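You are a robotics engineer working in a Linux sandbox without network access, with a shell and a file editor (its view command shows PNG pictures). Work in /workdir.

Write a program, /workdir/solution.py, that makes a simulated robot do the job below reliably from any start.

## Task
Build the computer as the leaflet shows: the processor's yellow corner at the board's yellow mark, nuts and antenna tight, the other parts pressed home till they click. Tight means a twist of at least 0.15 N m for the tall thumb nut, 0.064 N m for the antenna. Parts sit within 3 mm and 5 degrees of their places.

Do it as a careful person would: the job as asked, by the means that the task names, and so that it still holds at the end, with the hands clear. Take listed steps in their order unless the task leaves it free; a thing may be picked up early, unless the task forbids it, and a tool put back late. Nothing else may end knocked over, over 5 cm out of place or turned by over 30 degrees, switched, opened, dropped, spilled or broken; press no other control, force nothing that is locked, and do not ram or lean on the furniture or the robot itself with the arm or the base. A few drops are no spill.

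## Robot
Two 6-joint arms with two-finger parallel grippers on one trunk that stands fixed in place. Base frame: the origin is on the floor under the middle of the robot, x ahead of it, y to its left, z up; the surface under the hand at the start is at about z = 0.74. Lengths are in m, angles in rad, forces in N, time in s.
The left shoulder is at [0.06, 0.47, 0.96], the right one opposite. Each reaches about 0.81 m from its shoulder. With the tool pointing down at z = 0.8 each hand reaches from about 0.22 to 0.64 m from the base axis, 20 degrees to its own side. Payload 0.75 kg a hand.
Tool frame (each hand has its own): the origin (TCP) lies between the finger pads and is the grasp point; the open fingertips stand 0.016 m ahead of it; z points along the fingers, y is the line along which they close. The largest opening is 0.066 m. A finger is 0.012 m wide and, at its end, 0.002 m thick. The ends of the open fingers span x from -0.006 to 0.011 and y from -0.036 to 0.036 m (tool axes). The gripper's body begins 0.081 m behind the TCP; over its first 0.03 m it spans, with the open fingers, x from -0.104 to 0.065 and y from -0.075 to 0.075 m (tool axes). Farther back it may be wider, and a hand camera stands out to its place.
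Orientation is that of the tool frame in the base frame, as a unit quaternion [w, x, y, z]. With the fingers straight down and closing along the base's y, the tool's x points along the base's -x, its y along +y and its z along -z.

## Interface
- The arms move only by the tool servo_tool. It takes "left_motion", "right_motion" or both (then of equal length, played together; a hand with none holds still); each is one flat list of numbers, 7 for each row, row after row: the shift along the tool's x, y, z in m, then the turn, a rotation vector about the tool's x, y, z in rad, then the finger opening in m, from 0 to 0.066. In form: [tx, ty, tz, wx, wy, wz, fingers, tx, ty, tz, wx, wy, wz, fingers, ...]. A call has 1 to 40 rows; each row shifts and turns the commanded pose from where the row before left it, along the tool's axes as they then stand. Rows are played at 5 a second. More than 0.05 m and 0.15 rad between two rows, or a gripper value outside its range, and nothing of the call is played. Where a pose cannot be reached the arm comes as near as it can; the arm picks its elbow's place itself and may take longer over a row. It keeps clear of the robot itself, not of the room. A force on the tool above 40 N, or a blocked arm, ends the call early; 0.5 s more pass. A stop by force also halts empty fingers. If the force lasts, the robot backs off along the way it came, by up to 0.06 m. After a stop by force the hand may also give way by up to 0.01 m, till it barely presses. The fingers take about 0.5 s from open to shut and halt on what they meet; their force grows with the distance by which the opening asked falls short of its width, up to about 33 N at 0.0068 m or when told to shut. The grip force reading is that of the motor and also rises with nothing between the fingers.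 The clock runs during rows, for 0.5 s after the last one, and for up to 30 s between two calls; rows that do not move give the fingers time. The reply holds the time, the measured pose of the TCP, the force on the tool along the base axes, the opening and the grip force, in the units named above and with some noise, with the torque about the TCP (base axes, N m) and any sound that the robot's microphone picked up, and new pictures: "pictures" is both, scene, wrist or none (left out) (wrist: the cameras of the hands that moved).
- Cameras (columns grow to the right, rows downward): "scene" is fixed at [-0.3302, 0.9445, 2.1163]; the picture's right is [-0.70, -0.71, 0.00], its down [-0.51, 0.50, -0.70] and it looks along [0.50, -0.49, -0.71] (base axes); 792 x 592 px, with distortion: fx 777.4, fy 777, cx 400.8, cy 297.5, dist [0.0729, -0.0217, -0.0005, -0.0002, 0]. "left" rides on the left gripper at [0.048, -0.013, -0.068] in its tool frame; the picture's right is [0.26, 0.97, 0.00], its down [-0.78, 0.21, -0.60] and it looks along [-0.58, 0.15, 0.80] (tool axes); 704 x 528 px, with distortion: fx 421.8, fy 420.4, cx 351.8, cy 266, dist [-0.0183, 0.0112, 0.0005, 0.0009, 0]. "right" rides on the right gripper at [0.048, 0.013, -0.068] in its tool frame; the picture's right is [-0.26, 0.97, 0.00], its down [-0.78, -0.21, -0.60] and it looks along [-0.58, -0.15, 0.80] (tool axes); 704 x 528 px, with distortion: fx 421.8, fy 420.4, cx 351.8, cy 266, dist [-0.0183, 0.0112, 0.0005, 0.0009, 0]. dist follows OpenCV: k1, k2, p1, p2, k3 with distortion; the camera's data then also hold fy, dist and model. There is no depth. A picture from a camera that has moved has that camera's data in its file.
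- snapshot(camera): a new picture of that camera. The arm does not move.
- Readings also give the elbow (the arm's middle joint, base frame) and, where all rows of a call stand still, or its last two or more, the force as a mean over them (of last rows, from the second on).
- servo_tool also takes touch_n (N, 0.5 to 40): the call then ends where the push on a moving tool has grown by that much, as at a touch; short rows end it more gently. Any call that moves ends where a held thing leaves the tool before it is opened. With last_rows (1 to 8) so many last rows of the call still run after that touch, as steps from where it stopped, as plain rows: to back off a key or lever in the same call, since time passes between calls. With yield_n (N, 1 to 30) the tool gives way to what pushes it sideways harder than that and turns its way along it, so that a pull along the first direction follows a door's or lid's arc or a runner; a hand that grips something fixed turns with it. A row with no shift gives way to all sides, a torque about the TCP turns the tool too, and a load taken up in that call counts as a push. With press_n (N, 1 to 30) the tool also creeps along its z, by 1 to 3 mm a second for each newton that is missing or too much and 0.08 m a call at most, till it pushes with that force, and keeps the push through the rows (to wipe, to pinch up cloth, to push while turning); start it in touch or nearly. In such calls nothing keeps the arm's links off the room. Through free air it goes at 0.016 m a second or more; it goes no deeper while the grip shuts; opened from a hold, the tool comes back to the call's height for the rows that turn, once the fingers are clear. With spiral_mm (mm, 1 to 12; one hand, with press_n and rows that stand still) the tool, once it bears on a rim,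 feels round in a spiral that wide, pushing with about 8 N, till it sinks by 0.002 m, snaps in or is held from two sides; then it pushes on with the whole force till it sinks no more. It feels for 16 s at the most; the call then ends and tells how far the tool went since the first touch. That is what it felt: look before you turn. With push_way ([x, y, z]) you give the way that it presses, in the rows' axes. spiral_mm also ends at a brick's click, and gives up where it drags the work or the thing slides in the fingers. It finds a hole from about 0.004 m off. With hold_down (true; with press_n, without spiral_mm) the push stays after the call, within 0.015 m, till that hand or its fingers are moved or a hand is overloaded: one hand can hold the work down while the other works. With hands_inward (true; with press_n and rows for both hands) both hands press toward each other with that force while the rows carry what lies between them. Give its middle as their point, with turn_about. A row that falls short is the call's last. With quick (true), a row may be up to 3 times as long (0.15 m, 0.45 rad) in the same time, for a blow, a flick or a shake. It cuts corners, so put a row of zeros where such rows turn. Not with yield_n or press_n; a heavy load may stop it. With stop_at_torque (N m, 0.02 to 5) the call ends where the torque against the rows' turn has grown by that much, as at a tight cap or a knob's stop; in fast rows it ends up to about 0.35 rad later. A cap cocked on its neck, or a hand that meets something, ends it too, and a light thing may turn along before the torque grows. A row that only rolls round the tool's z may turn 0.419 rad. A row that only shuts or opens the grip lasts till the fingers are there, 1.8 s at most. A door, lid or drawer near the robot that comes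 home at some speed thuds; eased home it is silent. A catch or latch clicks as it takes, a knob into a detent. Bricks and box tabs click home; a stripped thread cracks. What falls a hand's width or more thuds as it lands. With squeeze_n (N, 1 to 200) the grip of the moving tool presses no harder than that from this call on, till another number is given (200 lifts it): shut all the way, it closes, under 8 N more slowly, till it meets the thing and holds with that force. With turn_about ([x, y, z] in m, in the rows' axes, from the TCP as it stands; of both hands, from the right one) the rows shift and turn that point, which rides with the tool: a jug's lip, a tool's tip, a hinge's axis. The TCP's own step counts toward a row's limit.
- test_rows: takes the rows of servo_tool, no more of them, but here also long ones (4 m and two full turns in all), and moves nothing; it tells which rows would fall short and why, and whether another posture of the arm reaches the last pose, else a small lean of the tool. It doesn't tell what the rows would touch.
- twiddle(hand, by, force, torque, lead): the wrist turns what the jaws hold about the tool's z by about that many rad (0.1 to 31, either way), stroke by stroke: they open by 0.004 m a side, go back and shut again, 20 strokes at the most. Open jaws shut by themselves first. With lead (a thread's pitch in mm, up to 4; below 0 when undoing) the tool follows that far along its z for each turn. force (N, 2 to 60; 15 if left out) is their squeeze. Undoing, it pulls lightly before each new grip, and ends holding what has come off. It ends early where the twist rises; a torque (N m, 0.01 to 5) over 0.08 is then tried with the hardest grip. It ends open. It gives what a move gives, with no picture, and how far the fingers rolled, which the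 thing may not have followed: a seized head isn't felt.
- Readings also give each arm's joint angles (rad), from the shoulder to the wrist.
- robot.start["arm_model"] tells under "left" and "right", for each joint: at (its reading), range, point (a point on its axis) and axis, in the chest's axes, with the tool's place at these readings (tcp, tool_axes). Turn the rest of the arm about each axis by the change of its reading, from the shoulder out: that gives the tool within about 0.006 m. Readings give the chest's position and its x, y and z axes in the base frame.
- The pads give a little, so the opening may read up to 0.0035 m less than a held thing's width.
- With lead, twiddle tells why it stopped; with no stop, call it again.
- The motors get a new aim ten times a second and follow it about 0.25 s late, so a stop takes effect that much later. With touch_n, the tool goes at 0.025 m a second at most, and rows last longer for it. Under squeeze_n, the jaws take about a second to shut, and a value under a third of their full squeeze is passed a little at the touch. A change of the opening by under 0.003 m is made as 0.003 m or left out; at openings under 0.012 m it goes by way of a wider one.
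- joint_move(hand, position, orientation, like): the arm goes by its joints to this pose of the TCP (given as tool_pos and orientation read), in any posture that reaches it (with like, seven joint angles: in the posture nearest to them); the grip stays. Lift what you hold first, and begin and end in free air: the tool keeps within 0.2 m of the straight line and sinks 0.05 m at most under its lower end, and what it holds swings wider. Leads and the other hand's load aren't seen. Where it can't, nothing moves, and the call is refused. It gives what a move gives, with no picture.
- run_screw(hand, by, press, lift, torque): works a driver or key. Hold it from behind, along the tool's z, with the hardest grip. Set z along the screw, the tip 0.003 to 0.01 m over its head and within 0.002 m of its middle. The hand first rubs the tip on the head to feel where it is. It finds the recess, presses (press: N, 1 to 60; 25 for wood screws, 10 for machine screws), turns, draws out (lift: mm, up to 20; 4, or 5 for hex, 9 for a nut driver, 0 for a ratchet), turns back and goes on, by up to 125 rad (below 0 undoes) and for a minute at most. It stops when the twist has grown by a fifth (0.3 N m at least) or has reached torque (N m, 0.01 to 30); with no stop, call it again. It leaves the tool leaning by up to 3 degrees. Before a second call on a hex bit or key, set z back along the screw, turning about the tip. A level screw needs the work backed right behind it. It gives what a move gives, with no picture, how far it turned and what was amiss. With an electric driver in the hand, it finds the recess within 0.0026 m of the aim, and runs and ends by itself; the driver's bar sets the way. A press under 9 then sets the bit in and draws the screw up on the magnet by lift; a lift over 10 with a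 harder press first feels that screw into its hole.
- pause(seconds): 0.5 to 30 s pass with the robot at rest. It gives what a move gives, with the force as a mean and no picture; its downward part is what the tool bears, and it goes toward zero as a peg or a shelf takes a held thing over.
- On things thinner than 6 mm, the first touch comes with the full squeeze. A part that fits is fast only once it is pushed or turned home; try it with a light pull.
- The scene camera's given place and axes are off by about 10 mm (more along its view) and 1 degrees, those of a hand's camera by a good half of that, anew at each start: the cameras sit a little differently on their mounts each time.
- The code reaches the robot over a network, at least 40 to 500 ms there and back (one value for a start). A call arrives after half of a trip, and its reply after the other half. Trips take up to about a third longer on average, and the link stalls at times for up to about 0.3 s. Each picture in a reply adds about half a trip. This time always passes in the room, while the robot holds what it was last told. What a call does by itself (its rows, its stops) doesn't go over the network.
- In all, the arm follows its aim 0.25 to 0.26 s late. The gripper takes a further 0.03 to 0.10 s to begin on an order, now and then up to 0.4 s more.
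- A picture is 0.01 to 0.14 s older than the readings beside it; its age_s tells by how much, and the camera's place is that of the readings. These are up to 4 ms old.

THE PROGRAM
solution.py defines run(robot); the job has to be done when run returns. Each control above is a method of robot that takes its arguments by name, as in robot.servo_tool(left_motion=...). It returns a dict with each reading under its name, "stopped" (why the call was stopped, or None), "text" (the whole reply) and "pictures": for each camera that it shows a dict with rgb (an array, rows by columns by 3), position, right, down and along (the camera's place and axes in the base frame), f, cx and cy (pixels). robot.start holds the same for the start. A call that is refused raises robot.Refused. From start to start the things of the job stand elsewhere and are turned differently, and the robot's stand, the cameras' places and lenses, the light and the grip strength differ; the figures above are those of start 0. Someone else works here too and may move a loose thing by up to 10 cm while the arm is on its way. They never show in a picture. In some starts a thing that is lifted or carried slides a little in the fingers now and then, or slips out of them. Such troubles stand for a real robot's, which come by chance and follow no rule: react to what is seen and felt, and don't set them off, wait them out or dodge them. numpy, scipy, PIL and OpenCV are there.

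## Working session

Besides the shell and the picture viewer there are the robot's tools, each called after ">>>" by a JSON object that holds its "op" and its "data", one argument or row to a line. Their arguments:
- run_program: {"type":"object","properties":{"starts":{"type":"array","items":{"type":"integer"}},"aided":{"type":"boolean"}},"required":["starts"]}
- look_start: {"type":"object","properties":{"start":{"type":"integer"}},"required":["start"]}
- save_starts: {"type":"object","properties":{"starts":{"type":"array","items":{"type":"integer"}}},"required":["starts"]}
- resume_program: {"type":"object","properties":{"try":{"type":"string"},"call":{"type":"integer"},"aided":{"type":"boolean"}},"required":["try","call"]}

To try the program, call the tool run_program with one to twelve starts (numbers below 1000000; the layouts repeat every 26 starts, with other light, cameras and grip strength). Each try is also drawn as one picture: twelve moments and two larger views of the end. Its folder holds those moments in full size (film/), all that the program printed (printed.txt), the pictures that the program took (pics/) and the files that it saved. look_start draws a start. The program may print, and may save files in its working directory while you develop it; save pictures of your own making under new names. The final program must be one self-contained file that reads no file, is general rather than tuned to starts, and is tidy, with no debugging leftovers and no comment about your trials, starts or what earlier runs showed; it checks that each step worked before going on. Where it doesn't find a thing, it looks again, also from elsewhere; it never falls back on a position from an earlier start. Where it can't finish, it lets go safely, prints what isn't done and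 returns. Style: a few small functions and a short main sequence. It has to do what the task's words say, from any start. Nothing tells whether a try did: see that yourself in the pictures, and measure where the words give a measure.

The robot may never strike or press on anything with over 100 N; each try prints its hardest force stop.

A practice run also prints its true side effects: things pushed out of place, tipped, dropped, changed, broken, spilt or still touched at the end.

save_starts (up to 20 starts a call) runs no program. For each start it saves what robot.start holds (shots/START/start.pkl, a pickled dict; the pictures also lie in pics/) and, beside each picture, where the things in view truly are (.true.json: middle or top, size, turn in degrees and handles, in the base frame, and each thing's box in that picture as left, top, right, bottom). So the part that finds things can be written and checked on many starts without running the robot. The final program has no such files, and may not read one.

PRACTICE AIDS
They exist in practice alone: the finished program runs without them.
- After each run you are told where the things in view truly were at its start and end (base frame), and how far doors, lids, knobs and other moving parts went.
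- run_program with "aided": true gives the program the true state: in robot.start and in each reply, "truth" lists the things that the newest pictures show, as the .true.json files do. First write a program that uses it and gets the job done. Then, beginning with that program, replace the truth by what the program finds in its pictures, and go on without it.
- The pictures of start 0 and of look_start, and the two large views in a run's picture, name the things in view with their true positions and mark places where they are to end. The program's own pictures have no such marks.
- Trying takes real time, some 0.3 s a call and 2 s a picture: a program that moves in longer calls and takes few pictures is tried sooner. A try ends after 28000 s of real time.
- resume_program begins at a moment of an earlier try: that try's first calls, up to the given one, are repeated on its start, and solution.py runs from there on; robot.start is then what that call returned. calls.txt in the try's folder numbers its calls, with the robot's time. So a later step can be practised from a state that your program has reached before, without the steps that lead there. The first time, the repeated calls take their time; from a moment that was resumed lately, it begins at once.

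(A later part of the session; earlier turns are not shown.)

```bash
cd /workdir && cat src/d_vision.py src/e_belief.py
```

```text
# ---------------------------------------------------------------- seeing

CHROMA = 2.0 * np.eye(3) - 1.0 / 3


class View:
    """One picture without its distortion. T is the camera's pose in the base frame."""

    def __init__(self, picture, T, gain=1.0, camera=None):
        self.T, self.camera = T, camera
        self.f, self.c = np.array([picture["f"], picture["fy"]]), np.array([picture["cx"], picture["cy"]])
        K = np.array([[self.f[0], 0, self.c[0]], [0, self.f[1], self.c[1]], [0, 0, 1]])
        self.size = np.array(picture["rgb"].shape[1::-1])
        maps = cv2.initUndistortRectifyMap(K, np.array(picture["dist"], float), None, K, tuple(self.size), cv2.CV_32F)
        rgb = cv2.remap(np.float32(picture["rgb"]), *maps, cv2.INTER_CUBIC, borderMode=cv2.BORDER_REPLICATE)
        self.rgb = np.float32(rgb * gain)
        self.blurs = {}

    def blurred(self, sigma):
        if sigma not in self.blurs:
            self.blurs[sigma] = cv2.GaussianBlur(self.rgb, (0, 0), sigma) @ np.float32(CHROMA)
        return self.blurs[sigma]

    def sample(self, pixels, sigma):
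        flat = np.float32(pixels.reshape(len(pixels), -1, 2))
        colours = cv2.remap(self.blurred(sigma), flat, None, cv2.INTER_LINEAR, borderMode=cv2.BORDER_REPLICATE)
        return colours.reshape(*pixels.shape[:-1], 3)

    def pixels(self, points):
        """Where points given in the camera's axes appear."""
        return points[..., :2] / np.maximum(points[..., 2:], 1e-3) * self.f + self.c

    def rays(self, pixels):
        return np.c_[(pixels - self.c) / self.f, np.ones(len(pixels))]

    def ground(self, pixels, height):
        """Where pixels lie on a level plane that far above the table."""
        rays = self.rays(pixels) @ self.T[:3, :3].T
        return self.T[:3, 3] + rays * ((TABLE_Z + height - self.T[2, 3]) / np.minimum(rays[:, 2], -1e-3))[:, None]

    def inside(self, pixels, margin=4):
        return np.all((pixels > margin) & (pixels < self.size - 1 - margin), -1)


def render(view, scene, pixels):
    """Nearness (1 / depth), colour and owner of what `scene`, pairs of shape and pose, shows at pixels."""
    rays = view.rays(pixels)
    near, owner = np.zeros(len(rays)), np.full(len(rays), -1)
    colour = np.tile(np.array(TABLE, float), (len(rays), 1))
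    u, v = np.ascontiguousarray(pixels.T)
    for index, (shape, T) in enumerate(scene):
        C = inv(view.T) @ T
        eye, corners = inv(C)[:3, 3], apply(C, shape.corners)
        seen = view.pixels(corners)
        low, high = np.minimum.reduceat(seen, shape.first_corner), np.maximum.reduceat(seen, shape.first_corner)
        shown = np.maximum.reduceat(corners[:, 2], shape.first_corner) > 0
        shown &= np.all((high > pixels.min(0)) & (low < pixels.max(0)), 1)
        for k in np.flatnonzero(shown):
            solid = shape.solids[k]
            mine = np.flatnonzero((u > low[k, 0]) & (u < high[k, 0]) & (v > low[k, 1]) & (v < high[k, 1]))
            room = solid.offsets - solid.normals @ eye
            front = room < 0
            if not len(mine) or not front.any():
                continue
            w = (solid.normals @ C[:3, :3].T / room[:, None]) @ rays[mine].T
            enter = w[front].min(0)
            hit = enter > np.maximum(w[~front].max(0), near[mine])
            up = (solid.normals[front] @ T[2, :3])[w[front][:, hit].argmin(0)]
            near[mine[hit]], owner[mine[hit]] = enter[hit], index
            colour[mine[hit]] = solid.colour * (0.68 + 0.32 * np.maximum(up, -0.5))[:, None]
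    return near, colour, owner


class Edges:
    """Points on the visible edges of the first body of a scene, with the step in colour expected across them."""

    def __init__(self, view, scene, spacing=4.0, most=900, margin=4):
        shape, T = scene[0]
        C = inv(view.T) @ T
        facing = (shape.offsets < shape.normals @ inv(C)[:3, 3])[shape.edge_faces].sum(1)
        ends = apply(C, shape.edges)
        ids = np.flatnonzero(shape.sharp & (facing > 0) & ~(shape.smooth & (facing == 2)))
        depth = np.maximum(ends[ids, :, 2].mean(1), 0.04)
        length = norm(ends[ids, 1] - ends[ids, 0], axis=1) / depth * view.f[0]
        count = np.clip(np.round(length / spacing), length > 1.5, 150).astype(int)
        along = (np.arange(count.sum()) - np.repeat(np.cumsum(count) - count, count) + 0.5) / np.repeat(count, count)
        ids = np.repeat(ids, count)
        way = ends[ids, 1] - ends[ids, 0]
        points = ends[ids, 0] + way * along[:, None]
        pixels = view.pixels(points)
        tangent = view.pixels(points + way * 1e-3) - pixels
        across = tangent[:, ::-1] * (-1, 1) / (norm(tangent, axis=1)[:, None] + 1e-12)
        keep = np.flatnonzero((points[:, 2] > 0.015) & view.inside(pixels, margin))
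        step = np.zeros((len(points), 3))
        if len(keep):
            p, a = pixels[keep], across[keep]
            near, colour, owner = render(view, scene, np.r_[p, p + 1.2 * a, p - 1.2 * a])
            near, colour, owner = near.reshape(3, -1), colour.reshape(3, -1, 3), owner.reshape(3, -1)
            step[keep] = (colour[1] - colour[2]) @ CHROMA
            clear = (near[0] * (points[keep, 2] - 0.2 * MM) < 1) & np.any(owner[1:] == 0, 0)
            keep = keep[clear & (norm(step[keep], axis=1) > 0.15 * colour[1:].mean((0, 2)) + 12)]
        if len(keep) > most:
            keep = keep[np.linspace(0, len(keep) - 1, most).astype(int)]
        self.points, self.across, self.step = apply(inv(C), points[keep]), across[keep], step[keep]
        self.ids, self.along, self.count = ids[keep], along[keep], len(keep)

    def response(self, change):
        """How well changes in colour (edge points first, colour last) agree with the expected steps."""
        size = norm(self.step, axis=1)
        along = np.einsum("n...c,nc->n...", change, np.float32(self.step / size[:, None]))
        agreement = along / (np.sqrt(np.einsum("...c,...c", change, change)) + 4)
        return (along.T / size).T * np.abs(agreement)

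    def flow(self, view, C):
        """Pixels of the points with the body at C in the camera's axes, and their change per twist."""
        points = apply(C, self.points)
        n = self.across * view.f / points[:, 2:]
        pull = np.c_[n, -np.sum(n * points[:, :2], 1) / points[:, 2]] @ C[:3, :3]
        return view.pixels(points), np.c_[pull, np.cross(self.points, pull)]

    def match(self, view, pixels, reach):
        """Distance across each edge to the best step in the picture, and how good that step is."""
        offsets = np.arange(-reach - 1.5, reach + 1.6, 0.5)
        line = view.sample(pixels[:, None] + self.across[:, None] * offsets[:, None], 0.7)
        offsets, score = offsets[2:-2], self.response(line[:, 4:] - line[:, :-4])
        left, middle, right = score[:, :-2], score[:, 1:-1], score[:, 2:]
        peaks = np.clip(middle / 0.22, 0, 1) * (middle >= left) * (middle > right)
        best = np.argmax((peaks + 0.3 * middle * (peaks > 0)) * np.exp(-0.5 * (offsets[1:-1] / reach) ** 2), 1)
        left, middle, right, peaks = [a[np.arange(self.count), best] for a in (left, middle, right, peaks)]
        fine = 0.25 * (left - right) / np.minimum(left - 2 * middle + right, -1e-6)
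        return offsets[1:-1][best] + np.clip(fine, -0.25, 0.25), peaks * view.inside(pixels)


def search(view, scene, freedom, tries=1200):
    """The pose, within the spread `freedom` about its present one, at which the first body's edges fit best."""
    T, rng = scene[0][1], np.random.default_rng(0)
    edges = Edges(view, scene, 5.0, 220, -30)
    if edges.count < 10:
        return T
    C = inv(view.T) @ T
    sways, ways = np.linalg.svd(edges.flow(view, C)[1] @ freedom / np.sqrt(edges.count), full_matrices=False)[1:]
    if norm(sways) < 1.2:
        return T
    freedom, pool, scale, width = freedom @ ways.T, np.zeros((1, 6)), np.ones(6), np.clip(norm(sways) / 3, 1.0, 12)
    while True:
        pool = np.r_[pool, pool[rng.integers(len(pool), size=tries)] + rng.normal(size=(tries, 6)) * scale * (sways > 0.5)]
        twists = pool @ freedom.T
        turned = C[:3, :3] @ Rotation.from_rotvec(twists[:, 3:]).as_matrix()
        points = (edges.points @ turned.reshape(-1, 3).T).reshape(edges.count, -1, 3) + apply(C, twists[:, :3])
        pixels, across = view.pixels(points), edges.across[:, None] * max(width, 1.2)
        sigma = max(0.7, round(width * 0.6))
        change = view.sample(pixels + across, sigma) - view.sample(pixels - across, sigma)
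        score = np.clip(edges.response(change) / 0.4, -0.3, 1).mean(0) - 0.003 * np.sum(pool ** 2, 1)
        pool = pool[np.argsort(-score)[:20]]
        if width < 0.9:
            return moved(T, freedom @ pool[0])
        scale = np.minimum(0.6, 1.2 * width / (sways + 1e-6))
        width, tries = width * 0.65, max(400, tries // 2)


def refine(view, scene, freedom, prior):
    """Fits the first body of the scene, which may leave `prior` by the twist freedom @ u with u ~ N(0, 1).

    Gives the share of its edge points that fit, their number, u and the covariance of u.
    """
    u = np.linalg.solve(freedom, twist_of(inv(prior) @ scene[0][1]))
    for step, reach in enumerate((4, 2.5, 1.5, 1.5)):
        edges = Edges(view, scene) if step % 2 == 0 else edges
        if not edges.count:
            return 0.0, 0, u, np.eye(6)
        pixels, flow = edges.flow(view, inv(view.T) @ scene[0][1])
        (distance, good), J, du = edges.match(view, pixels, reach), flow @ freedom, 0 * u
        for _ in range(6):
            weight = 0.5 * good / (1 + ((distance - J @ du) / (0.45 * reach)) ** 2) ** 2
            normal = J.T @ (J * weight[:, None]) + np.eye(6)
            du = np.linalg.solve(normal, J.T @ (weight * distance) - u)
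        u = u + du
        scene[0] = (scene[0][0], moved(prior, freedom @ u))
    return np.mean(good * (np.abs(distance) < 1.2)), edges.count, u, np.linalg.inv(normal)


def hues(rgb):
    """Colours in units in which about 1 is a clear difference, whatever the shade."""
    total = rgb.sum(-1) + 60
    return np.stack([np.log(total) / 0.4, (rgb[..., 0] - rgb[..., 1]) / total / 0.05, (rgb[..., 1] - rgb[..., 2]) / total / 0.05], -1)


def likeness(seen, expected):
    size = 1 + 0.2 * norm(expected[..., 1:], axis=-1)
    return np.exp(-0.5 * np.sum((seen - expected) ** 2, -1) / size ** 2)


def stencil(view, shape, T):
    """Points (in its own axes) that show a shape and the table round it, their hues and their weights."""
    corners = view.pixels(apply(inv(view.T) @ T, shape.corners))
    low, high = corners.min(0), corners.max(0)
    grid = np.stack(np.meshgrid(*np.linspace(low - 0.2 * (high - low), high + 0.2 * (high - low), 22).T), -1).reshape(-1, 2)
    near, colour, owner = render(view, [(shape, T)], grid)
    on = owner == 0
    points = np.where(on[:, None], apply(view.T, view.rays(grid) / np.maximum(near, 1e-3)[:, None]), view.ground(grid, 0))
    round_it = cv2.dilate(np.uint8(on).reshape(22, 22), np.ones((5, 5))).ravel() > on
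    kind = np.unique(np.round(hues(colour) / 2), axis=0, return_inverse=True)[1].ravel()
    weight = on / np.sqrt(np.bincount(kind)[kind])
    weight = 0.7 * weight / max(weight.sum(), 1e-9) + 0.3 * round_it / max(round_it.sum(), 1)
    keep = np.flatnonzero(weight)[::2]
    return apply(inv(T), points[keep]), hues(colour[keep]), weight[keep] / weight[keep].sum()


def spot(view, shape, yaws, scene, count=3):
    """The likeliest poses of a shape on the table by the colours of a picture, where `scene` hides nothing."""
    step = np.clip(np.min((shape.high - shape.low)[:2]) / 7, 4 * MM, 16 * MM)
    places = np.stack(np.meshgrid(np.arange(0.2, 0.9, step), np.arange(-0.7, 0.7, step), TABLE_Z), -1).reshape(-1, 3)
    pixels = view.pixels(apply(inv(view.T), places + (shape.high + shape.low) * Z / 2))
    places, pixels = places[view.inside(pixels)], pixels[view.inside(pixels)]
    colours = hues(cv2.GaussianBlur(view.rgb, (0, 0), 1.0))
    busy = cv2.dilate(np.uint8(likeness(colours, hues(np.array(TABLE))) < 0.6), np.ones((7, 7)))
    places = places[busy[tuple(np.int32(pixels).T[::-1])] > 0]
    grid = np.stack(np.meshgrid(*[np.arange(0, n, 4.0) for n in view.size]), -1)
    free = render(view, scene, grid.reshape(-1, 2))[2].reshape(grid.shape[:2]) < 0
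    colours[..., 0] += 99 * (cv2.resize(np.uint8(free), tuple(view.size), interpolation=cv2.INTER_NEAREST) == 0)
    cells, found = np.unique(np.round(places / 0.25), axis=0, return_inverse=True)[1].ravel(), []
    for here in (places[cells == k] for k in np.unique(cells)):
        for yaw in yaws:
            points, expected, weight = stencil(view, shape, on_table(*here.mean(0)[:2], yaw))
            pixels = view.pixels(apply(inv(view.T), points @ rot(Z * yaw).T) + (here @ view.T[:3, :3])[:, None])
            seen = cv2.remap(colours, np.float32(pixels), None, cv2.INTER_NEAREST, borderValue=99)
            score = (likeness(seen, np.float32(expected)) + 0.35 * (seen[..., 0] > 90)) @ weight
            found += [(score[k], *here[k, :2], yaw) for k in np.argsort(-score)[:30]]
    best = []
    for score, x, y, yaw in sorted(found, reverse=True):
        if len(best) < count and all(norm((x, y) - T[:2, 3]) > 4 * step or abs(wrap(yaw - yaw_of(T))) > 1 for _, T in best):
            best.append((score, on_table(x, y, yaw)))
    return best


# ---------------------------------------------------------------- what is known, and how well

def planar(mm, degrees):
    return spread(np.array([mm, mm, 0]), np.array([0, 0, degrees]))


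class Body:
    """Something rigid whose pose `local` in the frame of its parent is estimated."""

    def __init__(self, world, name, solids=None):
        self.world, self.name, self.shape = world, name, solids and Shape(solids)
        self.parent = self.local = None
        self.slots = slice(len(world.cov), len(world.cov) + 6)
        world.cov = np.pad(world.cov, (0, 6))
        world.bodies.append(self)

    def put(self, parent, local, doubt):
        self.parent, self.local = parent, local
        self.world.cov[self.slots], self.world.cov[:, self.slots] = 0, 0
        self.loosen(doubt)

    def loosen(self, doubt):
        self.world.cov[self.slots, self.slots] += doubt @ doubt.T

    def doubts(self):
        """By how much it may have moved since it was last seen: as a rule, and at worst."""
        return [spread(0, 0)]

    def correct(self, change):
        self.local = moved(self.local, change)

    def known(self):
        return self.local is not None and (self.parent is None or self.parent.known())

    def pose(self):
        return self.parent.pose() @ self.local if self.parent else self.local

    def jacobian(self):
        """Its twist, in its own axes, for a change of the whole estimate."""
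        J = adjoint(inv(self.local)) @ self.parent.jacobian() if self.parent else np.zeros((6, len(self.world.cov)))
        J[:, self.slots] += np.eye(6)
        return J

    def family(self):
        """The body and what stands in it or is held by it."""
        return [self] + [b for b in self.world.bodies if b.parent is self and b.shape and b.known()]

    def whole(self):
        return Shape(self.shape.solids + [s.placed(b.local) for b in self.family()[1:] for s in b.shape.solids])


class World:
    """A Kalman filter over the poses of all things, the arms' joint errors and the cameras' mounts."""

    def __init__(self):
        self.bodies, self.cov = [], np.zeros((0, 0))

    def scene(self, without=()):
        return [(b.shape, b.pose()) for b in self.bodies if b.shape and b.known() and b not in without]

    def measure(self, view, body, doubt):
        """Searches a picture for a body that may have moved by `doubt`; gives the share of its edges that fit, and the news."""
        view.T, T, cov = view.camera.pose(), body.pose(), self.cov.copy()
        cov[body.slots, body.slots] += doubt @ doubt.T
        scene = [(body.whole(), T)] + self.scene(body.family())
        J = body.jacobian() - adjoint(inv(T) @ view.T) @ view.camera.jacobian()
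        freedom = np.linalg.cholesky(J @ cov @ J.T + spread(0.1, 0.04) ** 2)
        scene[0] = (scene[0][0], search(view, scene, freedom))
        share, count, u, left = refine(view, scene, freedom, T)
        DEBUG(view, scene, body, share, count, u)
        gain = np.linalg.solve(freedom, J @ cov).T
        return share * (count >= 20 and norm(u) < 6), gain @ u, cov - gain @ (np.eye(6) - left) @ gain.T

    def fit(self, view, body, doubts=None, least=0.35):
        """Learns from where a body's edges lie in a picture; gives the share of them that fit, or 0."""
        best = (0.0,)
        for doubt in body.doubts() if doubts is None else doubts:
            if best[0] < 0.65:
                trial = self.measure(view, body, doubt)
                best = trial if trial[0] > 1.15 * best[0] else best
        if best[0] < least:
            return 0.0
        share, change, self.cov = best
        for b in self.bodies:
            if b.local is not None:
                b.correct(change[b.slots])
        return share
```

```bash
cd /workdir && cat src/f_arms.py src/g_moves.py
```

```text
# ---------------------------------------------------------------- the arms

UPPER, FORE, PALM = np.array([0.05955, 0, 0.3]), 0.3, 0.1997
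LIMITS = np.array([[-2.9, -1.7, 0.42, -2.9, 0.25, -2.98], [2.9, 1.2, 2.9, 2.9, 2.14, 2.98]])
LAG = np.array([[-0.7, -26, -1.5, -1, -0.5, 0], [0.7, 5, 1.5, 1, 0.5, 0]]) * 1e-3
STIFFNESS = np.array([280, 220, 450, 23, 107, 15])
OPEN = 0.066


def links(shoulder, q):
    """The tool's pose, and a point and the axis of each joint."""
    R, p, points, axes = np.eye(3), shoulder, [], []
    for axis, angle, reach in zip((Z, Y, Y, X, Y, X), q - (0, 0, np.pi / 2, 0, 0, 0), (0 * X, UPPER, FORE * X, 0 * X, 0 * X, PALM * X)):
        points.append(p)
        axes.append(R @ axis)
        R = R @ rot(axis * angle)
        p = p + R @ reach
    return pose(R @ rot(Y * np.pi / 2), p), np.array(points), np.array(axes)


def joints(shoulder, T):
    """The joint angles for a pose of the tool; those of the stretched arm where it is too far."""
    w, upper = T[:3, 3] - PALM * T[:3, 2] - shoulder, norm(UPPER)
    bend = np.arccos(np.clip((w @ w - upper ** 2 - FORE ** 2) / (2 * upper * FORE), -1, 1))
    lean = np.arctan2(norm(w[:2]), w[2]) - np.arctan2(FORE * np.sin(bend), upper + FORE * np.cos(bend))
    waist, crook = np.arctan2(w[1], w[0]), np.arctan2(UPPER[0], UPPER[2])
    M = (rot(Z * waist) @ rot(Y * (lean + bend - np.pi / 2))).T @ T[:3, :3] @ rot(-Y * np.pi / 2)
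    return np.array([waist, lean - crook, bend + crook, np.arctan2(M[1, 0], -M[2, 0]), np.arccos(np.clip(M[0, 0], -1, 1)),
                     np.arctan2(M[0, 1], M[0, 2])])


def pointing(heading, tilt=0.0):
    """A tool that points down, leaning by `tilt` toward `heading`, with its camera on the side away from there."""
    return turn(Z, heading) @ turn(Y, np.pi - tilt)


def camera_pose(picture):
    axes = np.array([picture["right"], picture["down"], picture["along"]]).T
    return pose(Rotation.from_matrix(axes).as_matrix(), picture["position"])


class Arm(Body):
    """`q` are the joint readings, `errors` what they are off by, and `lag` how far the command is ahead of them."""

    def __init__(self, world, side):
        self.stand = Body(world, side)
        self.stand.put(None, np.eye(4), spread(1.5, 0.02))
        super().__init__(world, side, hand(OPEN))
        start, self.sign = world.robot.start, 1 if side == "left" else -1
        self.shoulder = np.add(start["chest position"], start["arm_model"][side]["point"][1])
        self.errors, self.lag, self.q, self.gap, self.grip = np.zeros(6), LAG.mean(0), None, OPEN, OPEN
        self.put(self.stand, np.eye(4), np.diag([1, 1, 1, 3.5, 2.5, 3.5]) * DEG)
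        self.read(start)
        self.camera = Body(world, side)
        self.camera.put(self, inv(self.pose()) @ camera_pose(start["pictures"][side]), spread(4, 0.5))

    def read(self, reply):
        q = np.array(reply[self.name + "_joint angles"])[[0, 1, 3, 4, 5, 6]] * np.where([1, 0, 0, 1, 0, 1], -self.sign, 1)
        T = links(self.shoulder, q)[0]
        q = q + np.linalg.pinv(self.rates(q)[:3]) @ apply(inv(T), reply[self.name + "_tool_pos"])
        if self.q is not None:
            self.loosen(np.eye(6) * 0.05 * DEG * np.sqrt(np.abs(q - self.q).max()))
        self.q, self.force = q, np.array(reply[self.name + "_ft_force"])
        if abs(reply[self.name + "_finger_gap"] - self.gap) > 0.15 * MM:
            self.gap = reply[self.name + "_finger_gap"]
            self.shape = Shape(hand(self.gap))

    def rates(self, q):
        """The tool's twist, in its own axes, for a turn of each joint."""
        T, points, axes = links(self.shoulder, q)
        return np.c_[np.cross(axes, T[:3, 3] - points) @ T[:3, :3], axes @ T[:3, :3]].T

    def pose(self, q=None):
        return self.stand.local @ links(self.shoulder, (self.q if q is None else q) + self.errors)[0]

    def jacobian(self):
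        J = adjoint(inv(self.pose()) @ self.stand.local) @ self.stand.jacobian()
        J[:, self.slots] = self.rates(self.q + self.errors)
        return J

    def correct(self, change):
        self.errors = self.errors + change

    def angles(self, T):
        return joints(self.shoulder, inv(self.stand.local) @ T) - self.errors

    def reaches(self, T, spare=0.0):
        q = self.angles(T)
        return bool(np.all((q > LIMITS[0] + spare) & (q < LIMITS[1] - spare)))

    def play(self, path=(), rest=0, wiggle=0.0, touching=False, **options):
        """Commands the joint angles of a path one after another, then stands still for `rest` rows.

        The robot leaves out tiny changes of its aim; a wiggle of the wrist makes it take them up.
        """
        aims, q = [self.q + self.lag, *path], self.q
        if wiggle:
            aims += [aims[-1] + np.eye(6)[5] * wiggle, aims[-1]]
        poses = [links(self.shoulder, aim)[0] for aim in aims]
        steps = [twist_of(inv(a) @ b) for a, b in zip(poses, poses[1:])] + [np.zeros(6)] * rest
        for aim in aims:
            q = np.clip(q, aim - LAG[1], aim - LAG[0])
        for first in range(0, len(steps), 40):
            rows = [float(v) for step in steps[first:first + 40] for v in (*step, self.grip)]
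            reply = self.world.call("servo_tool", **{self.name + "_motion": rows}, **options)
            if reply["stopped"]:
                self.lag = np.zeros(6)
                return reply
        self.lag = aims[-1] - (self.q if touching or not len(path) else q)
        return reply

    def rows_to(self, stops, pace=0.04, load=0.0):
        """The commands that lead through stops (joint angles), each joint ahead by what its friction and load cost."""
        path, q, aim = [], self.q, self.q + self.lag
        for stop in stops:
            goal = stop + load + np.where(np.abs(stop - q) < 0.001, np.clip(aim - q, *LAG), np.where(stop > q, LAG[1], LAG[0]))
            poses = [links(self.shoulder, aim + (goal - aim) * k / 8)[0] for k in range(9)]
            longest = max(np.max(norm(twist_of(inv(a) @ b).reshape(2, 3), axis=1) / (pace, 0.135)) for a, b in zip(poses, poses[1:]))
            path += list(np.linspace(aim, goal, int(8 * longest) + 2)[1:])
            q, aim = stop, goal
        return path

    def line(self, target, spacing):
        T = self.pose()
        step = twist_of(inv(T) @ target)
        count = int(norm(step[:3]) / spacing) + 1
        return [self.angles(moved(T, step * k / count)) for k in range(1, count + 1)]

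    def glide(self, target, pace=0.012, **options):
        """Moves the tool along a straight line."""
        return self.play(self.rows_to(self.line(target, pace), 1.5 * pace), **options)

    def bear(self, target, force=0.0, point=(0, 0, 0), pace=3 * MM, **options):
        """Heads for a pose against whatever is in the way, pushing down on `point` (tool axes) with a further force."""
        push = -force * self.pose()[2, :3]
        load = self.rates(self.q).T @ np.r_[push, np.cross(point, push)] / STIFFNESS
        self.loosen(np.eye(6) * 0.03 * DEG)
        return self.play(self.rows_to([self.angles(target)], pace, load), rest=3, touching=True, **options)

    def steer(self, target, point=(0, 0, 0), within=0.5 * MM, slack=1.5 * MM, tries=8):
        """Brings `point` (tool axes) to its place at the target pose, level `within` and in height within `slack`."""
        for _ in range(tries):
            T = self.pose()
            there = apply(T, point)
            weigh = np.diag(1 / np.r_[within, within, slack, [0.8 * DEG, 0.8 * DEG, 0.6 * DEG]])
            error = weigh @ np.r_[apply(target, point) - there, rotvec(target @ inv(T))]
            DEBUG_STEER(self, error / np.diag(weigh))
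            if norm(error) < 1.2:
                return True
            J = weigh @ adjoint(shift(*-there) @ T) @ self.rates(self.q + self.errors)
            change = np.linalg.lstsq(J * (1, 0, 1, 1, 1, 1), error, rcond=1e-6)[0]
            if norm(J @ change - error) > 0.7:
                change = np.linalg.lstsq(J, error, rcond=1e-6)[0]
            self.play(self.rows_to([self.q + change * (0.7 if norm(error) < 3 else 1)]), wiggle=0.04)
        return False

    def roll(self, angle, step=0.4, **options):
        """Turns the last joint alone to that angle."""
        aim = self.q + self.lag
        return self.play(np.linspace(aim, np.r_[aim[:5], angle], int(abs(angle - aim[5]) / step) + 2)[1:], **options)

    def fingers(self, gap, **options):
        self.grip = float(np.clip(gap, 0, OPEN))
        return self.play(rest=3, **options)


# ---------------------------------------------------------------- getting about

def outline(shape, spacing=9 * MM):
    """Points along a shape's edges, no two of them in the same small cell."""
    count = np.int32(norm(shape.edges[:, 1] - shape.edges[:, 0], axis=1) / spacing) + 2
    points = np.concatenate([np.linspace(a, b, n) for (a, b), n in zip(shape.edges, count)])
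    return points[np.unique(np.round(points / (spacing / 2)), axis=0, return_index=True)[1]]


def bulk(arm, q, count=14):
    """Points on the line from the elbow by the wrist to the hand."""
    T, points, _ = links(arm.shoulder, q + arm.errors)
    return np.r_[np.linspace(points[2], points[4], count), np.linspace(points[4], apply(T, (0, 0, -0.1)), 4)]


class Clearance:
    """Tells how much room an arm's hand, and what it holds, would have at other joint angles."""

    def __init__(self, arm, without=(), gap=None):
        self.arm, self.other = arm, arm.world.other(arm)
        self.shape = arm.whole() if gap is None else Shape(hand(gap))
        self.points = outline(self.shape)
        self.scene = arm.world.scene([*arm.family(), *without])

    def __call__(self, q):
        T = self.arm.pose(q)
        points = apply(T, self.points)
        apart = norm(bulk(self.arm, q)[:, None] - bulk(self.other, self.other.q), axis=2).min() - 0.11
        least = min(points[:, 2].min() - TABLE_Z, apart, 0.04)
        for shape, place in self.scene:
            mine = apply(inv(place), points)
            near = np.all((mine > shape.low - least) & (mine < shape.high + least), 1) if least > 0 else ()
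            if np.any(near):
                least = min(least, shape.distance(mine[near]).min(), self.shape.distance(apply(inv(T) @ place, shape.corners)).min())
        return least


def raised(arm, q, height):
    """Joint angles with the tool at least that high, drawn toward the shoulder as far as that needs."""
    T = arm.pose(q)
    T[2, 3] = max(T[2, 3], height)
    for _ in range(40):
        if arm.angles(T)[2] > min(q[2] - 0.01, 0.5):
            break
        T[:2, 3] -= 0.01 * (T[:2, 3] - PALM * T[:2, 2] - arm.shoulder[:2])
    return arm.angles(T)


def travel(arm, target, margin=0.028):
    """Goes to a pose in free air, over the lowest route that leaves room."""
    room, start, goal = Clearance(arm), arm.q, arm.angles(target)
    ends, routes = (room(start), room(goal)), []
    for height in np.r_[0, np.arange(0.86, 1.13, 0.04)]:
        stops, spare = [start, raised(arm, start, height), raised(arm, goal, height), goal], []
        for a, b in zip(stops, stops[1:]):
            for q in np.linspace(a, b, int(np.abs(b - a).max() / 0.06) + 2)[1:]:
                away = [norm(arm.pose(q)[:3, 3] - arm.pose(end)[:3, 3]) for end in (start, goal)]
                spare.append(room(q) - min(margin, *(0.7 * e + 0.2 * d for e, d in zip(ends, away))))
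        routes.append((min(spare), stops))
        if min(spare) > 0:
            break
    spare, stops = max(routes, key=lambda route: route[0])
    DEBUG_SAY(arm.name, "travel", target[:3, 3], "spare", spare, len(routes))
    return arm.play(arm.rows_to([b for a, b in zip(stops, stops[1:]) if norm(b - a) > 1e-4] or [goal], 0.04), rest=1)


def park(arm):
    place = shift(0.3, 0.46 * arm.sign, 1.02) @ pointing(0)
    if norm((place - arm.pose())[:3, 3]) > 0.03:
        travel(arm, place)


def viewpoint(arm, point, way, distance, roll=0.0):
    """The tool's pose that shows a point, above the fingers in the picture, from that far along the unit vector `way`."""
    ray = arm.camera.local[:3, :3] @ (0, -0.3, 1) / norm((0, -0.3, 1))
    heading, tilt = np.arctan2(-way[1], -way[0]), np.arccos(way[2])
    R = pointing(heading, tilt)[:3, :3] @ rot(Z * roll) @ rot(np.cross(ray, Z) * np.arccos(ray[2]) / norm(ray[:2]))
    return pose(R, point + way * distance - R @ arm.camera.local[:3, 3])


def direction(heading, elevation):
    return np.array([np.cos(heading) * np.cos(elevation), np.sin(heading) * np.cos(elevation), np.sin(elevation)])


def lookouts(arm, point, distances, elevations):
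    """Poses of the tool, within reach and with room round them, whose camera shows a point."""
    room, home = Clearance(arm), np.arctan2(*(arm.shoulder - point)[1::-1])
    for distance, elevation, swing, roll in itertools.product(distances, elevations, (0, 30, -30, 60, -60), (0, 80, -80)):
        T = viewpoint(arm, point, direction(home + swing * DEG, elevation * DEG), distance, roll * DEG)
        if T[0, 3] > 0.2 and arm.reaches(T, 0.12) and room(arm.angles(T)) > 0.035:
            yield T


def watch(arm, body, place):
    """Brings an arm's camera to where it shows much of a body that will be at `place`, and of the board."""
    desk = arm.world
    view, scene = copy.copy(desk.lenses[arm.camera]), [(body.shape, place)] + desk.scene([body, arm])

    def worth(T):
        view.T = T @ arm.camera.local
        edges = Edges(view, scene + [(arm.shape, T)], 8.0)
        return np.sqrt(abs(np.linalg.det(edges.across.T @ edges.across)))

    poses = list(lookouts(arm, place[:3, 3] + Z * 0.01, (0.2, 0.28), (30, 48)))
    DEBUG_SAY("watch", len(poses))
    if poses:
        travel(arm, max(poses, key=worth))
```

```bash
cd /workdir && cat src/h_desk.py src/i_skills.py
```

```text
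# ---------------------------------------------------------------- the desk and what is on it

class Thing(Body):
    """Something that stands on the table, for which `arm` is responsible; it looks the same after `turns` about z."""

    def __init__(self, desk, name, solids, arm, turns=2):
        super().__init__(desk, name, solids)
        self.arm, self.turns, self.home = arm, turns, None

    def doubts(self):
        if self.parent is self.arm:
            slight, slid = spread(np.array([4, 2, 4]), np.array([4, 7, 4])) / 10, spread(np.array([4, 0.5, 5]), np.array([1.5, 9, 1.5]))
            return [adjoint(inv(self.local)) @ doubt for doubt in (slight, slid)]
        return [planar(0.4, 0.2), planar(10, 5)] if self.parent is self.world.top else [spread(0.4, 0.7), spread(2.5, 4)]


class Part(Thing):
    """It goes to `seat` on the board, `depth` mm into its seat, and is gripped `height` mm over its foot."""

    def __init__(self, desk, name, solids, arm, seat, depth, height, turns=2, rack=None, rest=(0, 0, 0), twist=0.0, clicks=True):
        super().__init__(desk, name, solids, arm, turns)
        self.seat, self.depth = shift(*np.multiply(seat[:3], MM)) @ turn(Z, seat[3] * DEG), depth * MM
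        self.height, self.width, self.done = height * MM, min((self.shape.high - self.shape.low)[:2]), False
        self.twist, self.clicks = twist, clicks and not twist
        if rack:
            self.put(rack, shift(*np.multiply(rest[:3], MM)) @ turn(Z, rest[3] * DEG), spread(0.3, 0.4))


def kit(desk):
    """The racks, and the parts in the order of the leaflet."""
    left, right = desk.arms
    racks = chip_rack, sticks, drives, plugs, cards = [
        Thing(desk, "processor stand", pedestal(), left, 4), Thing(desk, "memory rack", memory_rack(), left, 1),
        Thing(desk, "drive rack", drive_rack(), right), Thing(desk, "holder", holder(), right, 1), Thing(desk, "card rack", card_rack(), right, 1)]
    parts = [Part(desk, "processor", processor(), left, (0, 0, 22.8, 0), 3, 3, 1, chip_rack, (0, 0, 16, 0), clicks=False),
             Part(desk, "cooler", cooler(), left, (0, 0, 29, 0), 14, 14, clicks=False),
             *[Part(desk, "thumb nut", nut(), left, (x, 0, 33, 0), 10, 27, 0, twist=0.15) for x in (STUD, -STUD)],
             Part(desk, "fan", fan(), left, (0, 0, 57, 0), 1, 4, 4)]
    for name, colour, slot_y, rack_y in (("white", WHITE, -58, -19), ("white", WHITE, 58, 57), ("red", RED, -81, -57), ("red", RED, 81, 19)):
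        parts.append(Part(desk, name + " memory stick", memory(colour), left, (-2, slot_y, PCB, 0), 7, 21, 2, sticks, (0, rack_y, 5, 0)))
    parts += [Part(desk, "drive", drive(), right, (19.9, -151.4 + 15.5 * s, 12, 0), 21, 78, 2, drives, (0, 24 * s, 4, 0)) for s in (1, -1)]
    parts += [Part(desk, "flash stick", flash(), right, (-80.1, -155, 11, 0), 12, 32, 2, plugs, (0, 30, 4, 0)),
              Part(desk, "heat sink", heat_sink(), right, (-122, -96.1, PCB, 0), 3, 5),
              Part(desk, "antenna", antenna(), right, (-140.1, -155, 21, 0), 7, 40, 0, plugs, (0, -30, 15, 0), twist=0.064),
              Part(desk, "graphics card", graphics_card(), right, (-90, 20, PCB, 0), 7, 52, 1, cards, (26, 0, 5, 0)),
              Part(desk, "sound card", sound_card(), right, (-150, 35, PCB, 0), 7, 32, 1, cards, (-36, 0, 5, 0))]
    return racks, parts


class Desk(World):
    def __init__(self, robot):
        super().__init__()
        self.robot, self.arms, self.gains, self.lenses, self.clicked = robot, [], {}, {}, False
        self.top = Body(self, "table")
        self.top.put(None, np.eye(4), adjoint(on_table(0.5, 0, 0)) @ spread(np.array([0, 0, 0.7]), np.array([0.05, 0.05, 0])))
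        Body(self, "robot", [box((-300, 150), 600, (600, 775), DARK, False)]).put(None, np.eye(4), spread(0, 0))
        self.arms = self.left, self.right = Arm(self, "left"), Arm(self, "right")
        self.overhead = Body(self, "scene")
        self.overhead.put(None, camera_pose(robot.start["pictures"]["scene"]), spread(np.array([10, 10, 20]), 1))
        self.board = Thing(self, "board", board(), self.left, 1)
        self.racks, self.parts = kit(self)

    def other(self, arm):
        return self.right if arm is self.left else self.left

    def call(self, name, **arguments):
        reply = getattr(self.robot, name)(**arguments)
        for arm in self.arms:
            arm.read(reply)
        self.clicked |= any(line.startswith("heard") and ("snap" in line or "click" in line) for line in reply["text"].splitlines())
        DEBUG_CALL(self, name, arguments, reply)
        return reply

    def view(self, camera, reply=None):
        """A picture in colours scaled so that the table shows its usual one."""
        if reply is None:
            reply = camera.parent.play(rest=1, pictures="wrist") if camera.parent else DEBUG_SNAP(self.robot.snapshot(camera=camera.name))
        picture = reply["pictures"][camera.name]
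        view = View(picture, camera.pose(), self.gains.get(camera, 1.0), camera)
        if camera not in self.gains:
            pixels = np.stack(np.meshgrid(*[np.arange(4, n, 8) for n in view.size]), -1).reshape(-1, 2)
            x, y, _ = view.ground(pixels, 0).T
            colours = view.rgb[pixels[:, 1], pixels[:, 0]][(x > 0.2) & (x < 0.8) & (np.abs(y) < 0.65)]
            colours = colours[colours.sum(1) > 0.7 * np.percentile(colours.sum(1), 85)]
            self.gains[camera] = np.array(TABLE) / np.median(colours, 0)
            view.rgb *= np.float32(self.gains[camera])
        self.lenses[camera] = view
        return view


# ---------------------------------------------------------------- taking and moving things

TIP = np.array([3.6, 0, 17.6]) * MM
PITCH, FRICTION = 1 * MM, 0.06


class Failed(Exception):
    pass


def pinch(point, heading, lean):
    """The tool's pose with the lowest corner of its fingertips at a point."""
    return shift(*point) @ shift(z=5 * MM * abs(np.sin(lean))) @ pointing(heading, lean) @ shift(*-TIP)


def up(T, height):
    return shift(z=height) @ T


def look(arm, *bodies):
    """Fits bodies to a new picture of the arm's camera; gives the fit of the last."""
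    view = arm.world.view(arm.camera)
    return [arm.world.fit(view, body) for body in bodies][-1]


def hang(part, parent, doubt):
    part.put(parent, inv(parent.pose()) @ part.pose(), doubt)


def reach_for(arm, thing, grip, width):
    """Brings the open fingers round a thing, to the pose `grip` in its frame, looking on the way."""
    root = thing.parent if isinstance(thing.parent, Thing) else thing
    rise = thing.shape.high[2] - apply(grip, TIP)[2]
    arm.grip = OPEN
    travel(arm, up(thing.pose() @ grip, rise + 0.03))
    if not look(arm, root):
        raise Failed("I cannot see the " + thing.name)
    arm.grip = min(OPEN, width + 0.018)
    arm.glide(up(thing.pose() @ grip, rise + 0.008))
    look(arm, root)
    arm.steer(up(thing.pose() @ grip, rise + 0.006), TIP, 1.0 * MM, 3 * MM)
    arm.glide(up(thing.pose() @ grip, 1 * MM), 0.006)
    arm.steer(thing.pose() @ grip, TIP, 0.8 * MM, 0.7 * MM)
    DEBUG_SAY("at grip", show(inv(thing.pose() @ grip) @ arm.pose()))


def draw_board(desk, goal):
    """Pulls the board by the rib of its long card slot."""
    arm, board = desk.left, desk.board
    grip = pinch((-0.09, -0.021, (PCB + 1.5) * MM), -np.pi / 2, 0.5)
    reach_for(arm, board, grip, 0.009)
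    arm.fingers(0)
    hold = inv(arm.pose()) @ board.pose()
    for _ in range(30):
        T = arm.pose()
        way = (goal @ inv(hold) - T)[:3, 3] * (1, 1, 0)
        if norm(way) < 0.006:
            break
        aim = arm.q + arm.lag + arm.angles(shift(*way * min(1, 0.04 / norm(way))) @ T) - arm.q
        arm.play(np.linspace(arm.q + arm.lag, aim, 7)[1:], rest=1)
        arm.lag = aim - arm.q
        st("pull", arm)
    arm.bear(arm.pose())
    board.put(desk.top, on_table(*(arm.pose() @ hold)[:2, 3], yaw_of(arm.pose() @ hold)), planar(4, 3))
    arm.fingers(0.025)
    arm.glide(up(arm.pose(), 0.05))
    look(arm, board)


def grips(part):
    """The poses of the tool, in the part's frame, that hold it across its narrow way, with their lean."""
    middle = (part.shape.low + part.shape.high) / 2
    for heading in np.arange(0, 360, 90 if part.turns else 30) * DEG:
        if np.ptp(part.shape.corners @ rot(Z * heading)[:, 1]) < part.width + MM:
            for lean in np.arange(-35, 61, 5) * DEG if part.turns else [0]:
                yield pinch((*middle[:2], part.height), heading, lean) @ shift(TIP[0] * (not part.turns)), lean


def seats(part):
    count = part.turns or 12
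    return [part.seat @ turn(Z, 2 * np.pi * k / count) for k in range(count)]


def strain(arm, T, lift):
    """Grows as the arm nears the ends of its joints at a pose or over it; infinite beyond them."""
    q = np.array([arm.angles(T), arm.angles(up(T, lift))])
    spare = np.minimum(q - LIMITS[0], LIMITS[1] - q).min(0)
    return np.sum(np.maximum(0, 1 - spare / 0.6) ** 2) + 0.05 * abs(q[0, 5]) if spare.min() > 0 else np.inf


def plan(part):
    """The best grip and seat with which the arm has reach and room at both ends, or None."""
    arm, board, options = part.arm, part.world.board, []
    for grip, lean in grips(part):
        for seat in seats(part):
            ends = part.pose() @ grip, board.pose() @ seat @ grip
            options.append((strain(arm, ends[0], 0.06) + strain(arm, ends[1], 0.05) + lean ** 2, ends, grip, seat))
    room = Clearance(arm, [part], min(OPEN, part.width + 0.012))
    for cost, ends, grip, seat in sorted(options, key=lambda option: option[0]):
        if cost < np.inf and min(room(arm.angles(T)) for T in ends) > -2 * MM:
            DEBUG_SAY("plan", part.name, cost, show(grip @ turn(Y, np.pi)), yaw_of(seat) / DEG, *[arm.angles(T).round(2) for T in ends], *[room(arm.angles(T)) for T in ends])
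            return grip, seat


def pick(part, grip):
    arm = part.arm
    reach_for(arm, part, grip, part.width)
    arm.fingers(0)
    arm.play(rest=2)
    st("shut", arm)
    held = moved(grip, twist_of(inv(part.pose() @ grip) @ arm.pose()) * (1, 0, 1, 0, 1, 0))
    part.put(arm, inv(held), adjoint(held) @ spread(np.array([1.0, 0.5, 1.0]), np.array([1, 1.5, 1])))
    arm.glide(up(arm.pose(), 0.04), 0.005)
    before = part.local
    look(arm, part)
    DEBUG_SAY("in hand", show(inv(before) @ part.local), "grip", show(inv(grip) @ inv(part.local)))


def over(part, seat, height):
    """The tool's pose with the part that far over its seat."""
    return up(part.world.board.pose() @ seat, height) @ inv(part.local)


def offset(part, seat):
    return inv(part.world.board.pose() @ seat) @ part.pose()


def inspect(part, seat):
    """Looks at a part and the board with both hands' cameras; gives the part's height over its seat."""
    desk = part.world
    before = offset(part, seat)
    near = [arm for arm in (part.arm, desk.other(part.arm)) if norm((arm.camera.pose() - part.pose())[:3, 3]) < 0.35]
    shares = [look(arm, desk.board, part) for arm in near]
    DEBUG_SEEN(part, seat, before, shares)
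    if not any(shares):
        raise Failed("I have lost sight of the " + part.name)
    return offset(part, seat)[2, 3]


def enter(part, seat):
    """Lines the held part up with its seat and lowers it in; where it lands on the rim, feels for the way in."""
    arm, foot, sink = part.arm, part.local[:3, 3], min(part.depth, 5 * MM)
    for attempt in range(6):
        arm.glide(over(part, seat, part.depth + 0.004), 0.006)
        for height in (2.5 * MM, 1.5 * MM):
            inspect(part, seat)
            arm.steer(over(part, seat, part.depth + height), foot, 0.35 * MM, 0.8 * MM)
        arm.bear(over(part, seat, part.depth - sink), 3, foot)
        inside = max(part.depth - 1.5 * MM, part.depth / 2) + (sink < 2 * MM) * 2 * MM
        if inspect(part, seat) < inside:
            return
        if attempt:
            arm.play(rest=10, press_n=9, spiral_mm=2 + attempt / 2, push_way=list(-arm.pose()[2, :3]))
            if inspect(part, seat) < inside:
                return
    raise Failed("the " + part.name + " does not go in")


def press(part, seat):
    """Pushes a part down its seat, and harder and harder till it clicks."""
    arm, foot = part.arm, part.local[:3, 3]
    while inspect(part, seat) > 7 * MM and arm.force[2] < 15:
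        arm.bear(over(part, seat, offset(part, seat)[2, 3] - 5 * MM), 4, foot)
    for force in (5, 11, 17, 22, 27, 32):
        arm.bear(over(part, seat, 0), force, foot)
        st("press %d" % force, arm)
        if part.world.clicked or not part.clicks:
            return
    raise Failed("the " + part.name + " does not click")


def let_go(part):
    arm = part.arm
    arm.bear(arm.pose())
    hang(part, arm.world.board, spread(0.7, 1))
    arm.fingers(min(OPEN, part.width + 0.012))
    arm.glide(up(arm.pose(), part.shape.high[2] - part.height + 0.02))


def regrip(arm, part, seat, height):
    """Opens, winds the wrist back and grips a screwed part again, round its axis."""
    arm.bear(arm.pose())
    arm.fingers(part.width + 0.01)
    arm.roll(-2.7, rest=1)
    top = arm.world.board.pose() @ seat @ shift(z=height + part.height + TIP[2]) @ pointing(0)
    arm.steer(top @ turn(Z, yaw_of(inv(top) @ arm.pose())) @ shift(-MM), TIP * Z, 0.6 * MM, MM)
    arm.fingers(0)


def tighten(arm, twist):
    """Turns on in small steps; tells whether the wrist felt more than that twist."""
    felt = [0.0]
    while len(felt) < 12 and sorted(felt + [0.0])[-2] < 1.4 * twist + FRICTION:
        felt.append(arm.roll(arm.q[5] + arm.lag[5] + 0.45 * twist, rest=3, touching=True)[arm.name + "_torque"][2])
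    DEBUG_SAY("twists", felt, arm.gap)
    return sorted(felt)[-2] > twist + FRICTION


def screw(part, seat):
    """Runs a part down its thread, stroke by stroke, until the wrist feels the twist that it needs."""
    arm = part.arm
    park(arm.world.other(arm))
    height = offset(part, seat)[2, 3]
    hang(part, arm.world.board, spread(1, 1))
    for _ in range(16):
        regrip(arm, part, seat, height)
        start, reply = arm.q[5], arm.roll(2.7, stop_at_torque=0.7 * part.twist, rest=1)
        height = max(0.0, height - (arm.q[5] - start) / (2 * np.pi) * PITCH)
        DEBUG_SAY("stroke", arm.q[5] - start, height, arm.gap, reply[arm.name + "_torque"][2], true_of(arm.world, part)[1])
        if reply["stopped"]:
            regrip(arm, part, seat, height)
            if tighten(arm, part.twist):
                part.put(arm.world.board, seat, spread(0.5, 0.5))
                return
    raise Failed("the " + part.name + " does not get tight")


def install(part):
    arm, desk = part.arm, part.world
    grip, seat = plan(part)
    pick(part, grip)
    DEBUG_KEEP(desk, "picked", part, seat)
    mount(part, seat)


def mount(part, seat):
    arm, desk = part.arm, part.world
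    travel(arm, over(part, seat, part.depth + 0.025))
    watch(desk.other(arm), part, up(desk.board.pose() @ seat, part.depth))
    inspect(part, seat)
    desk.clicked = False
    enter(part, seat)
    (screw if part.twist else press)(part, seat)
    let_go(part)
    inspect(part, seat)
    park(desk.other(arm))
    DEBUG_KEEP(desk, "placed", part, seat)
```

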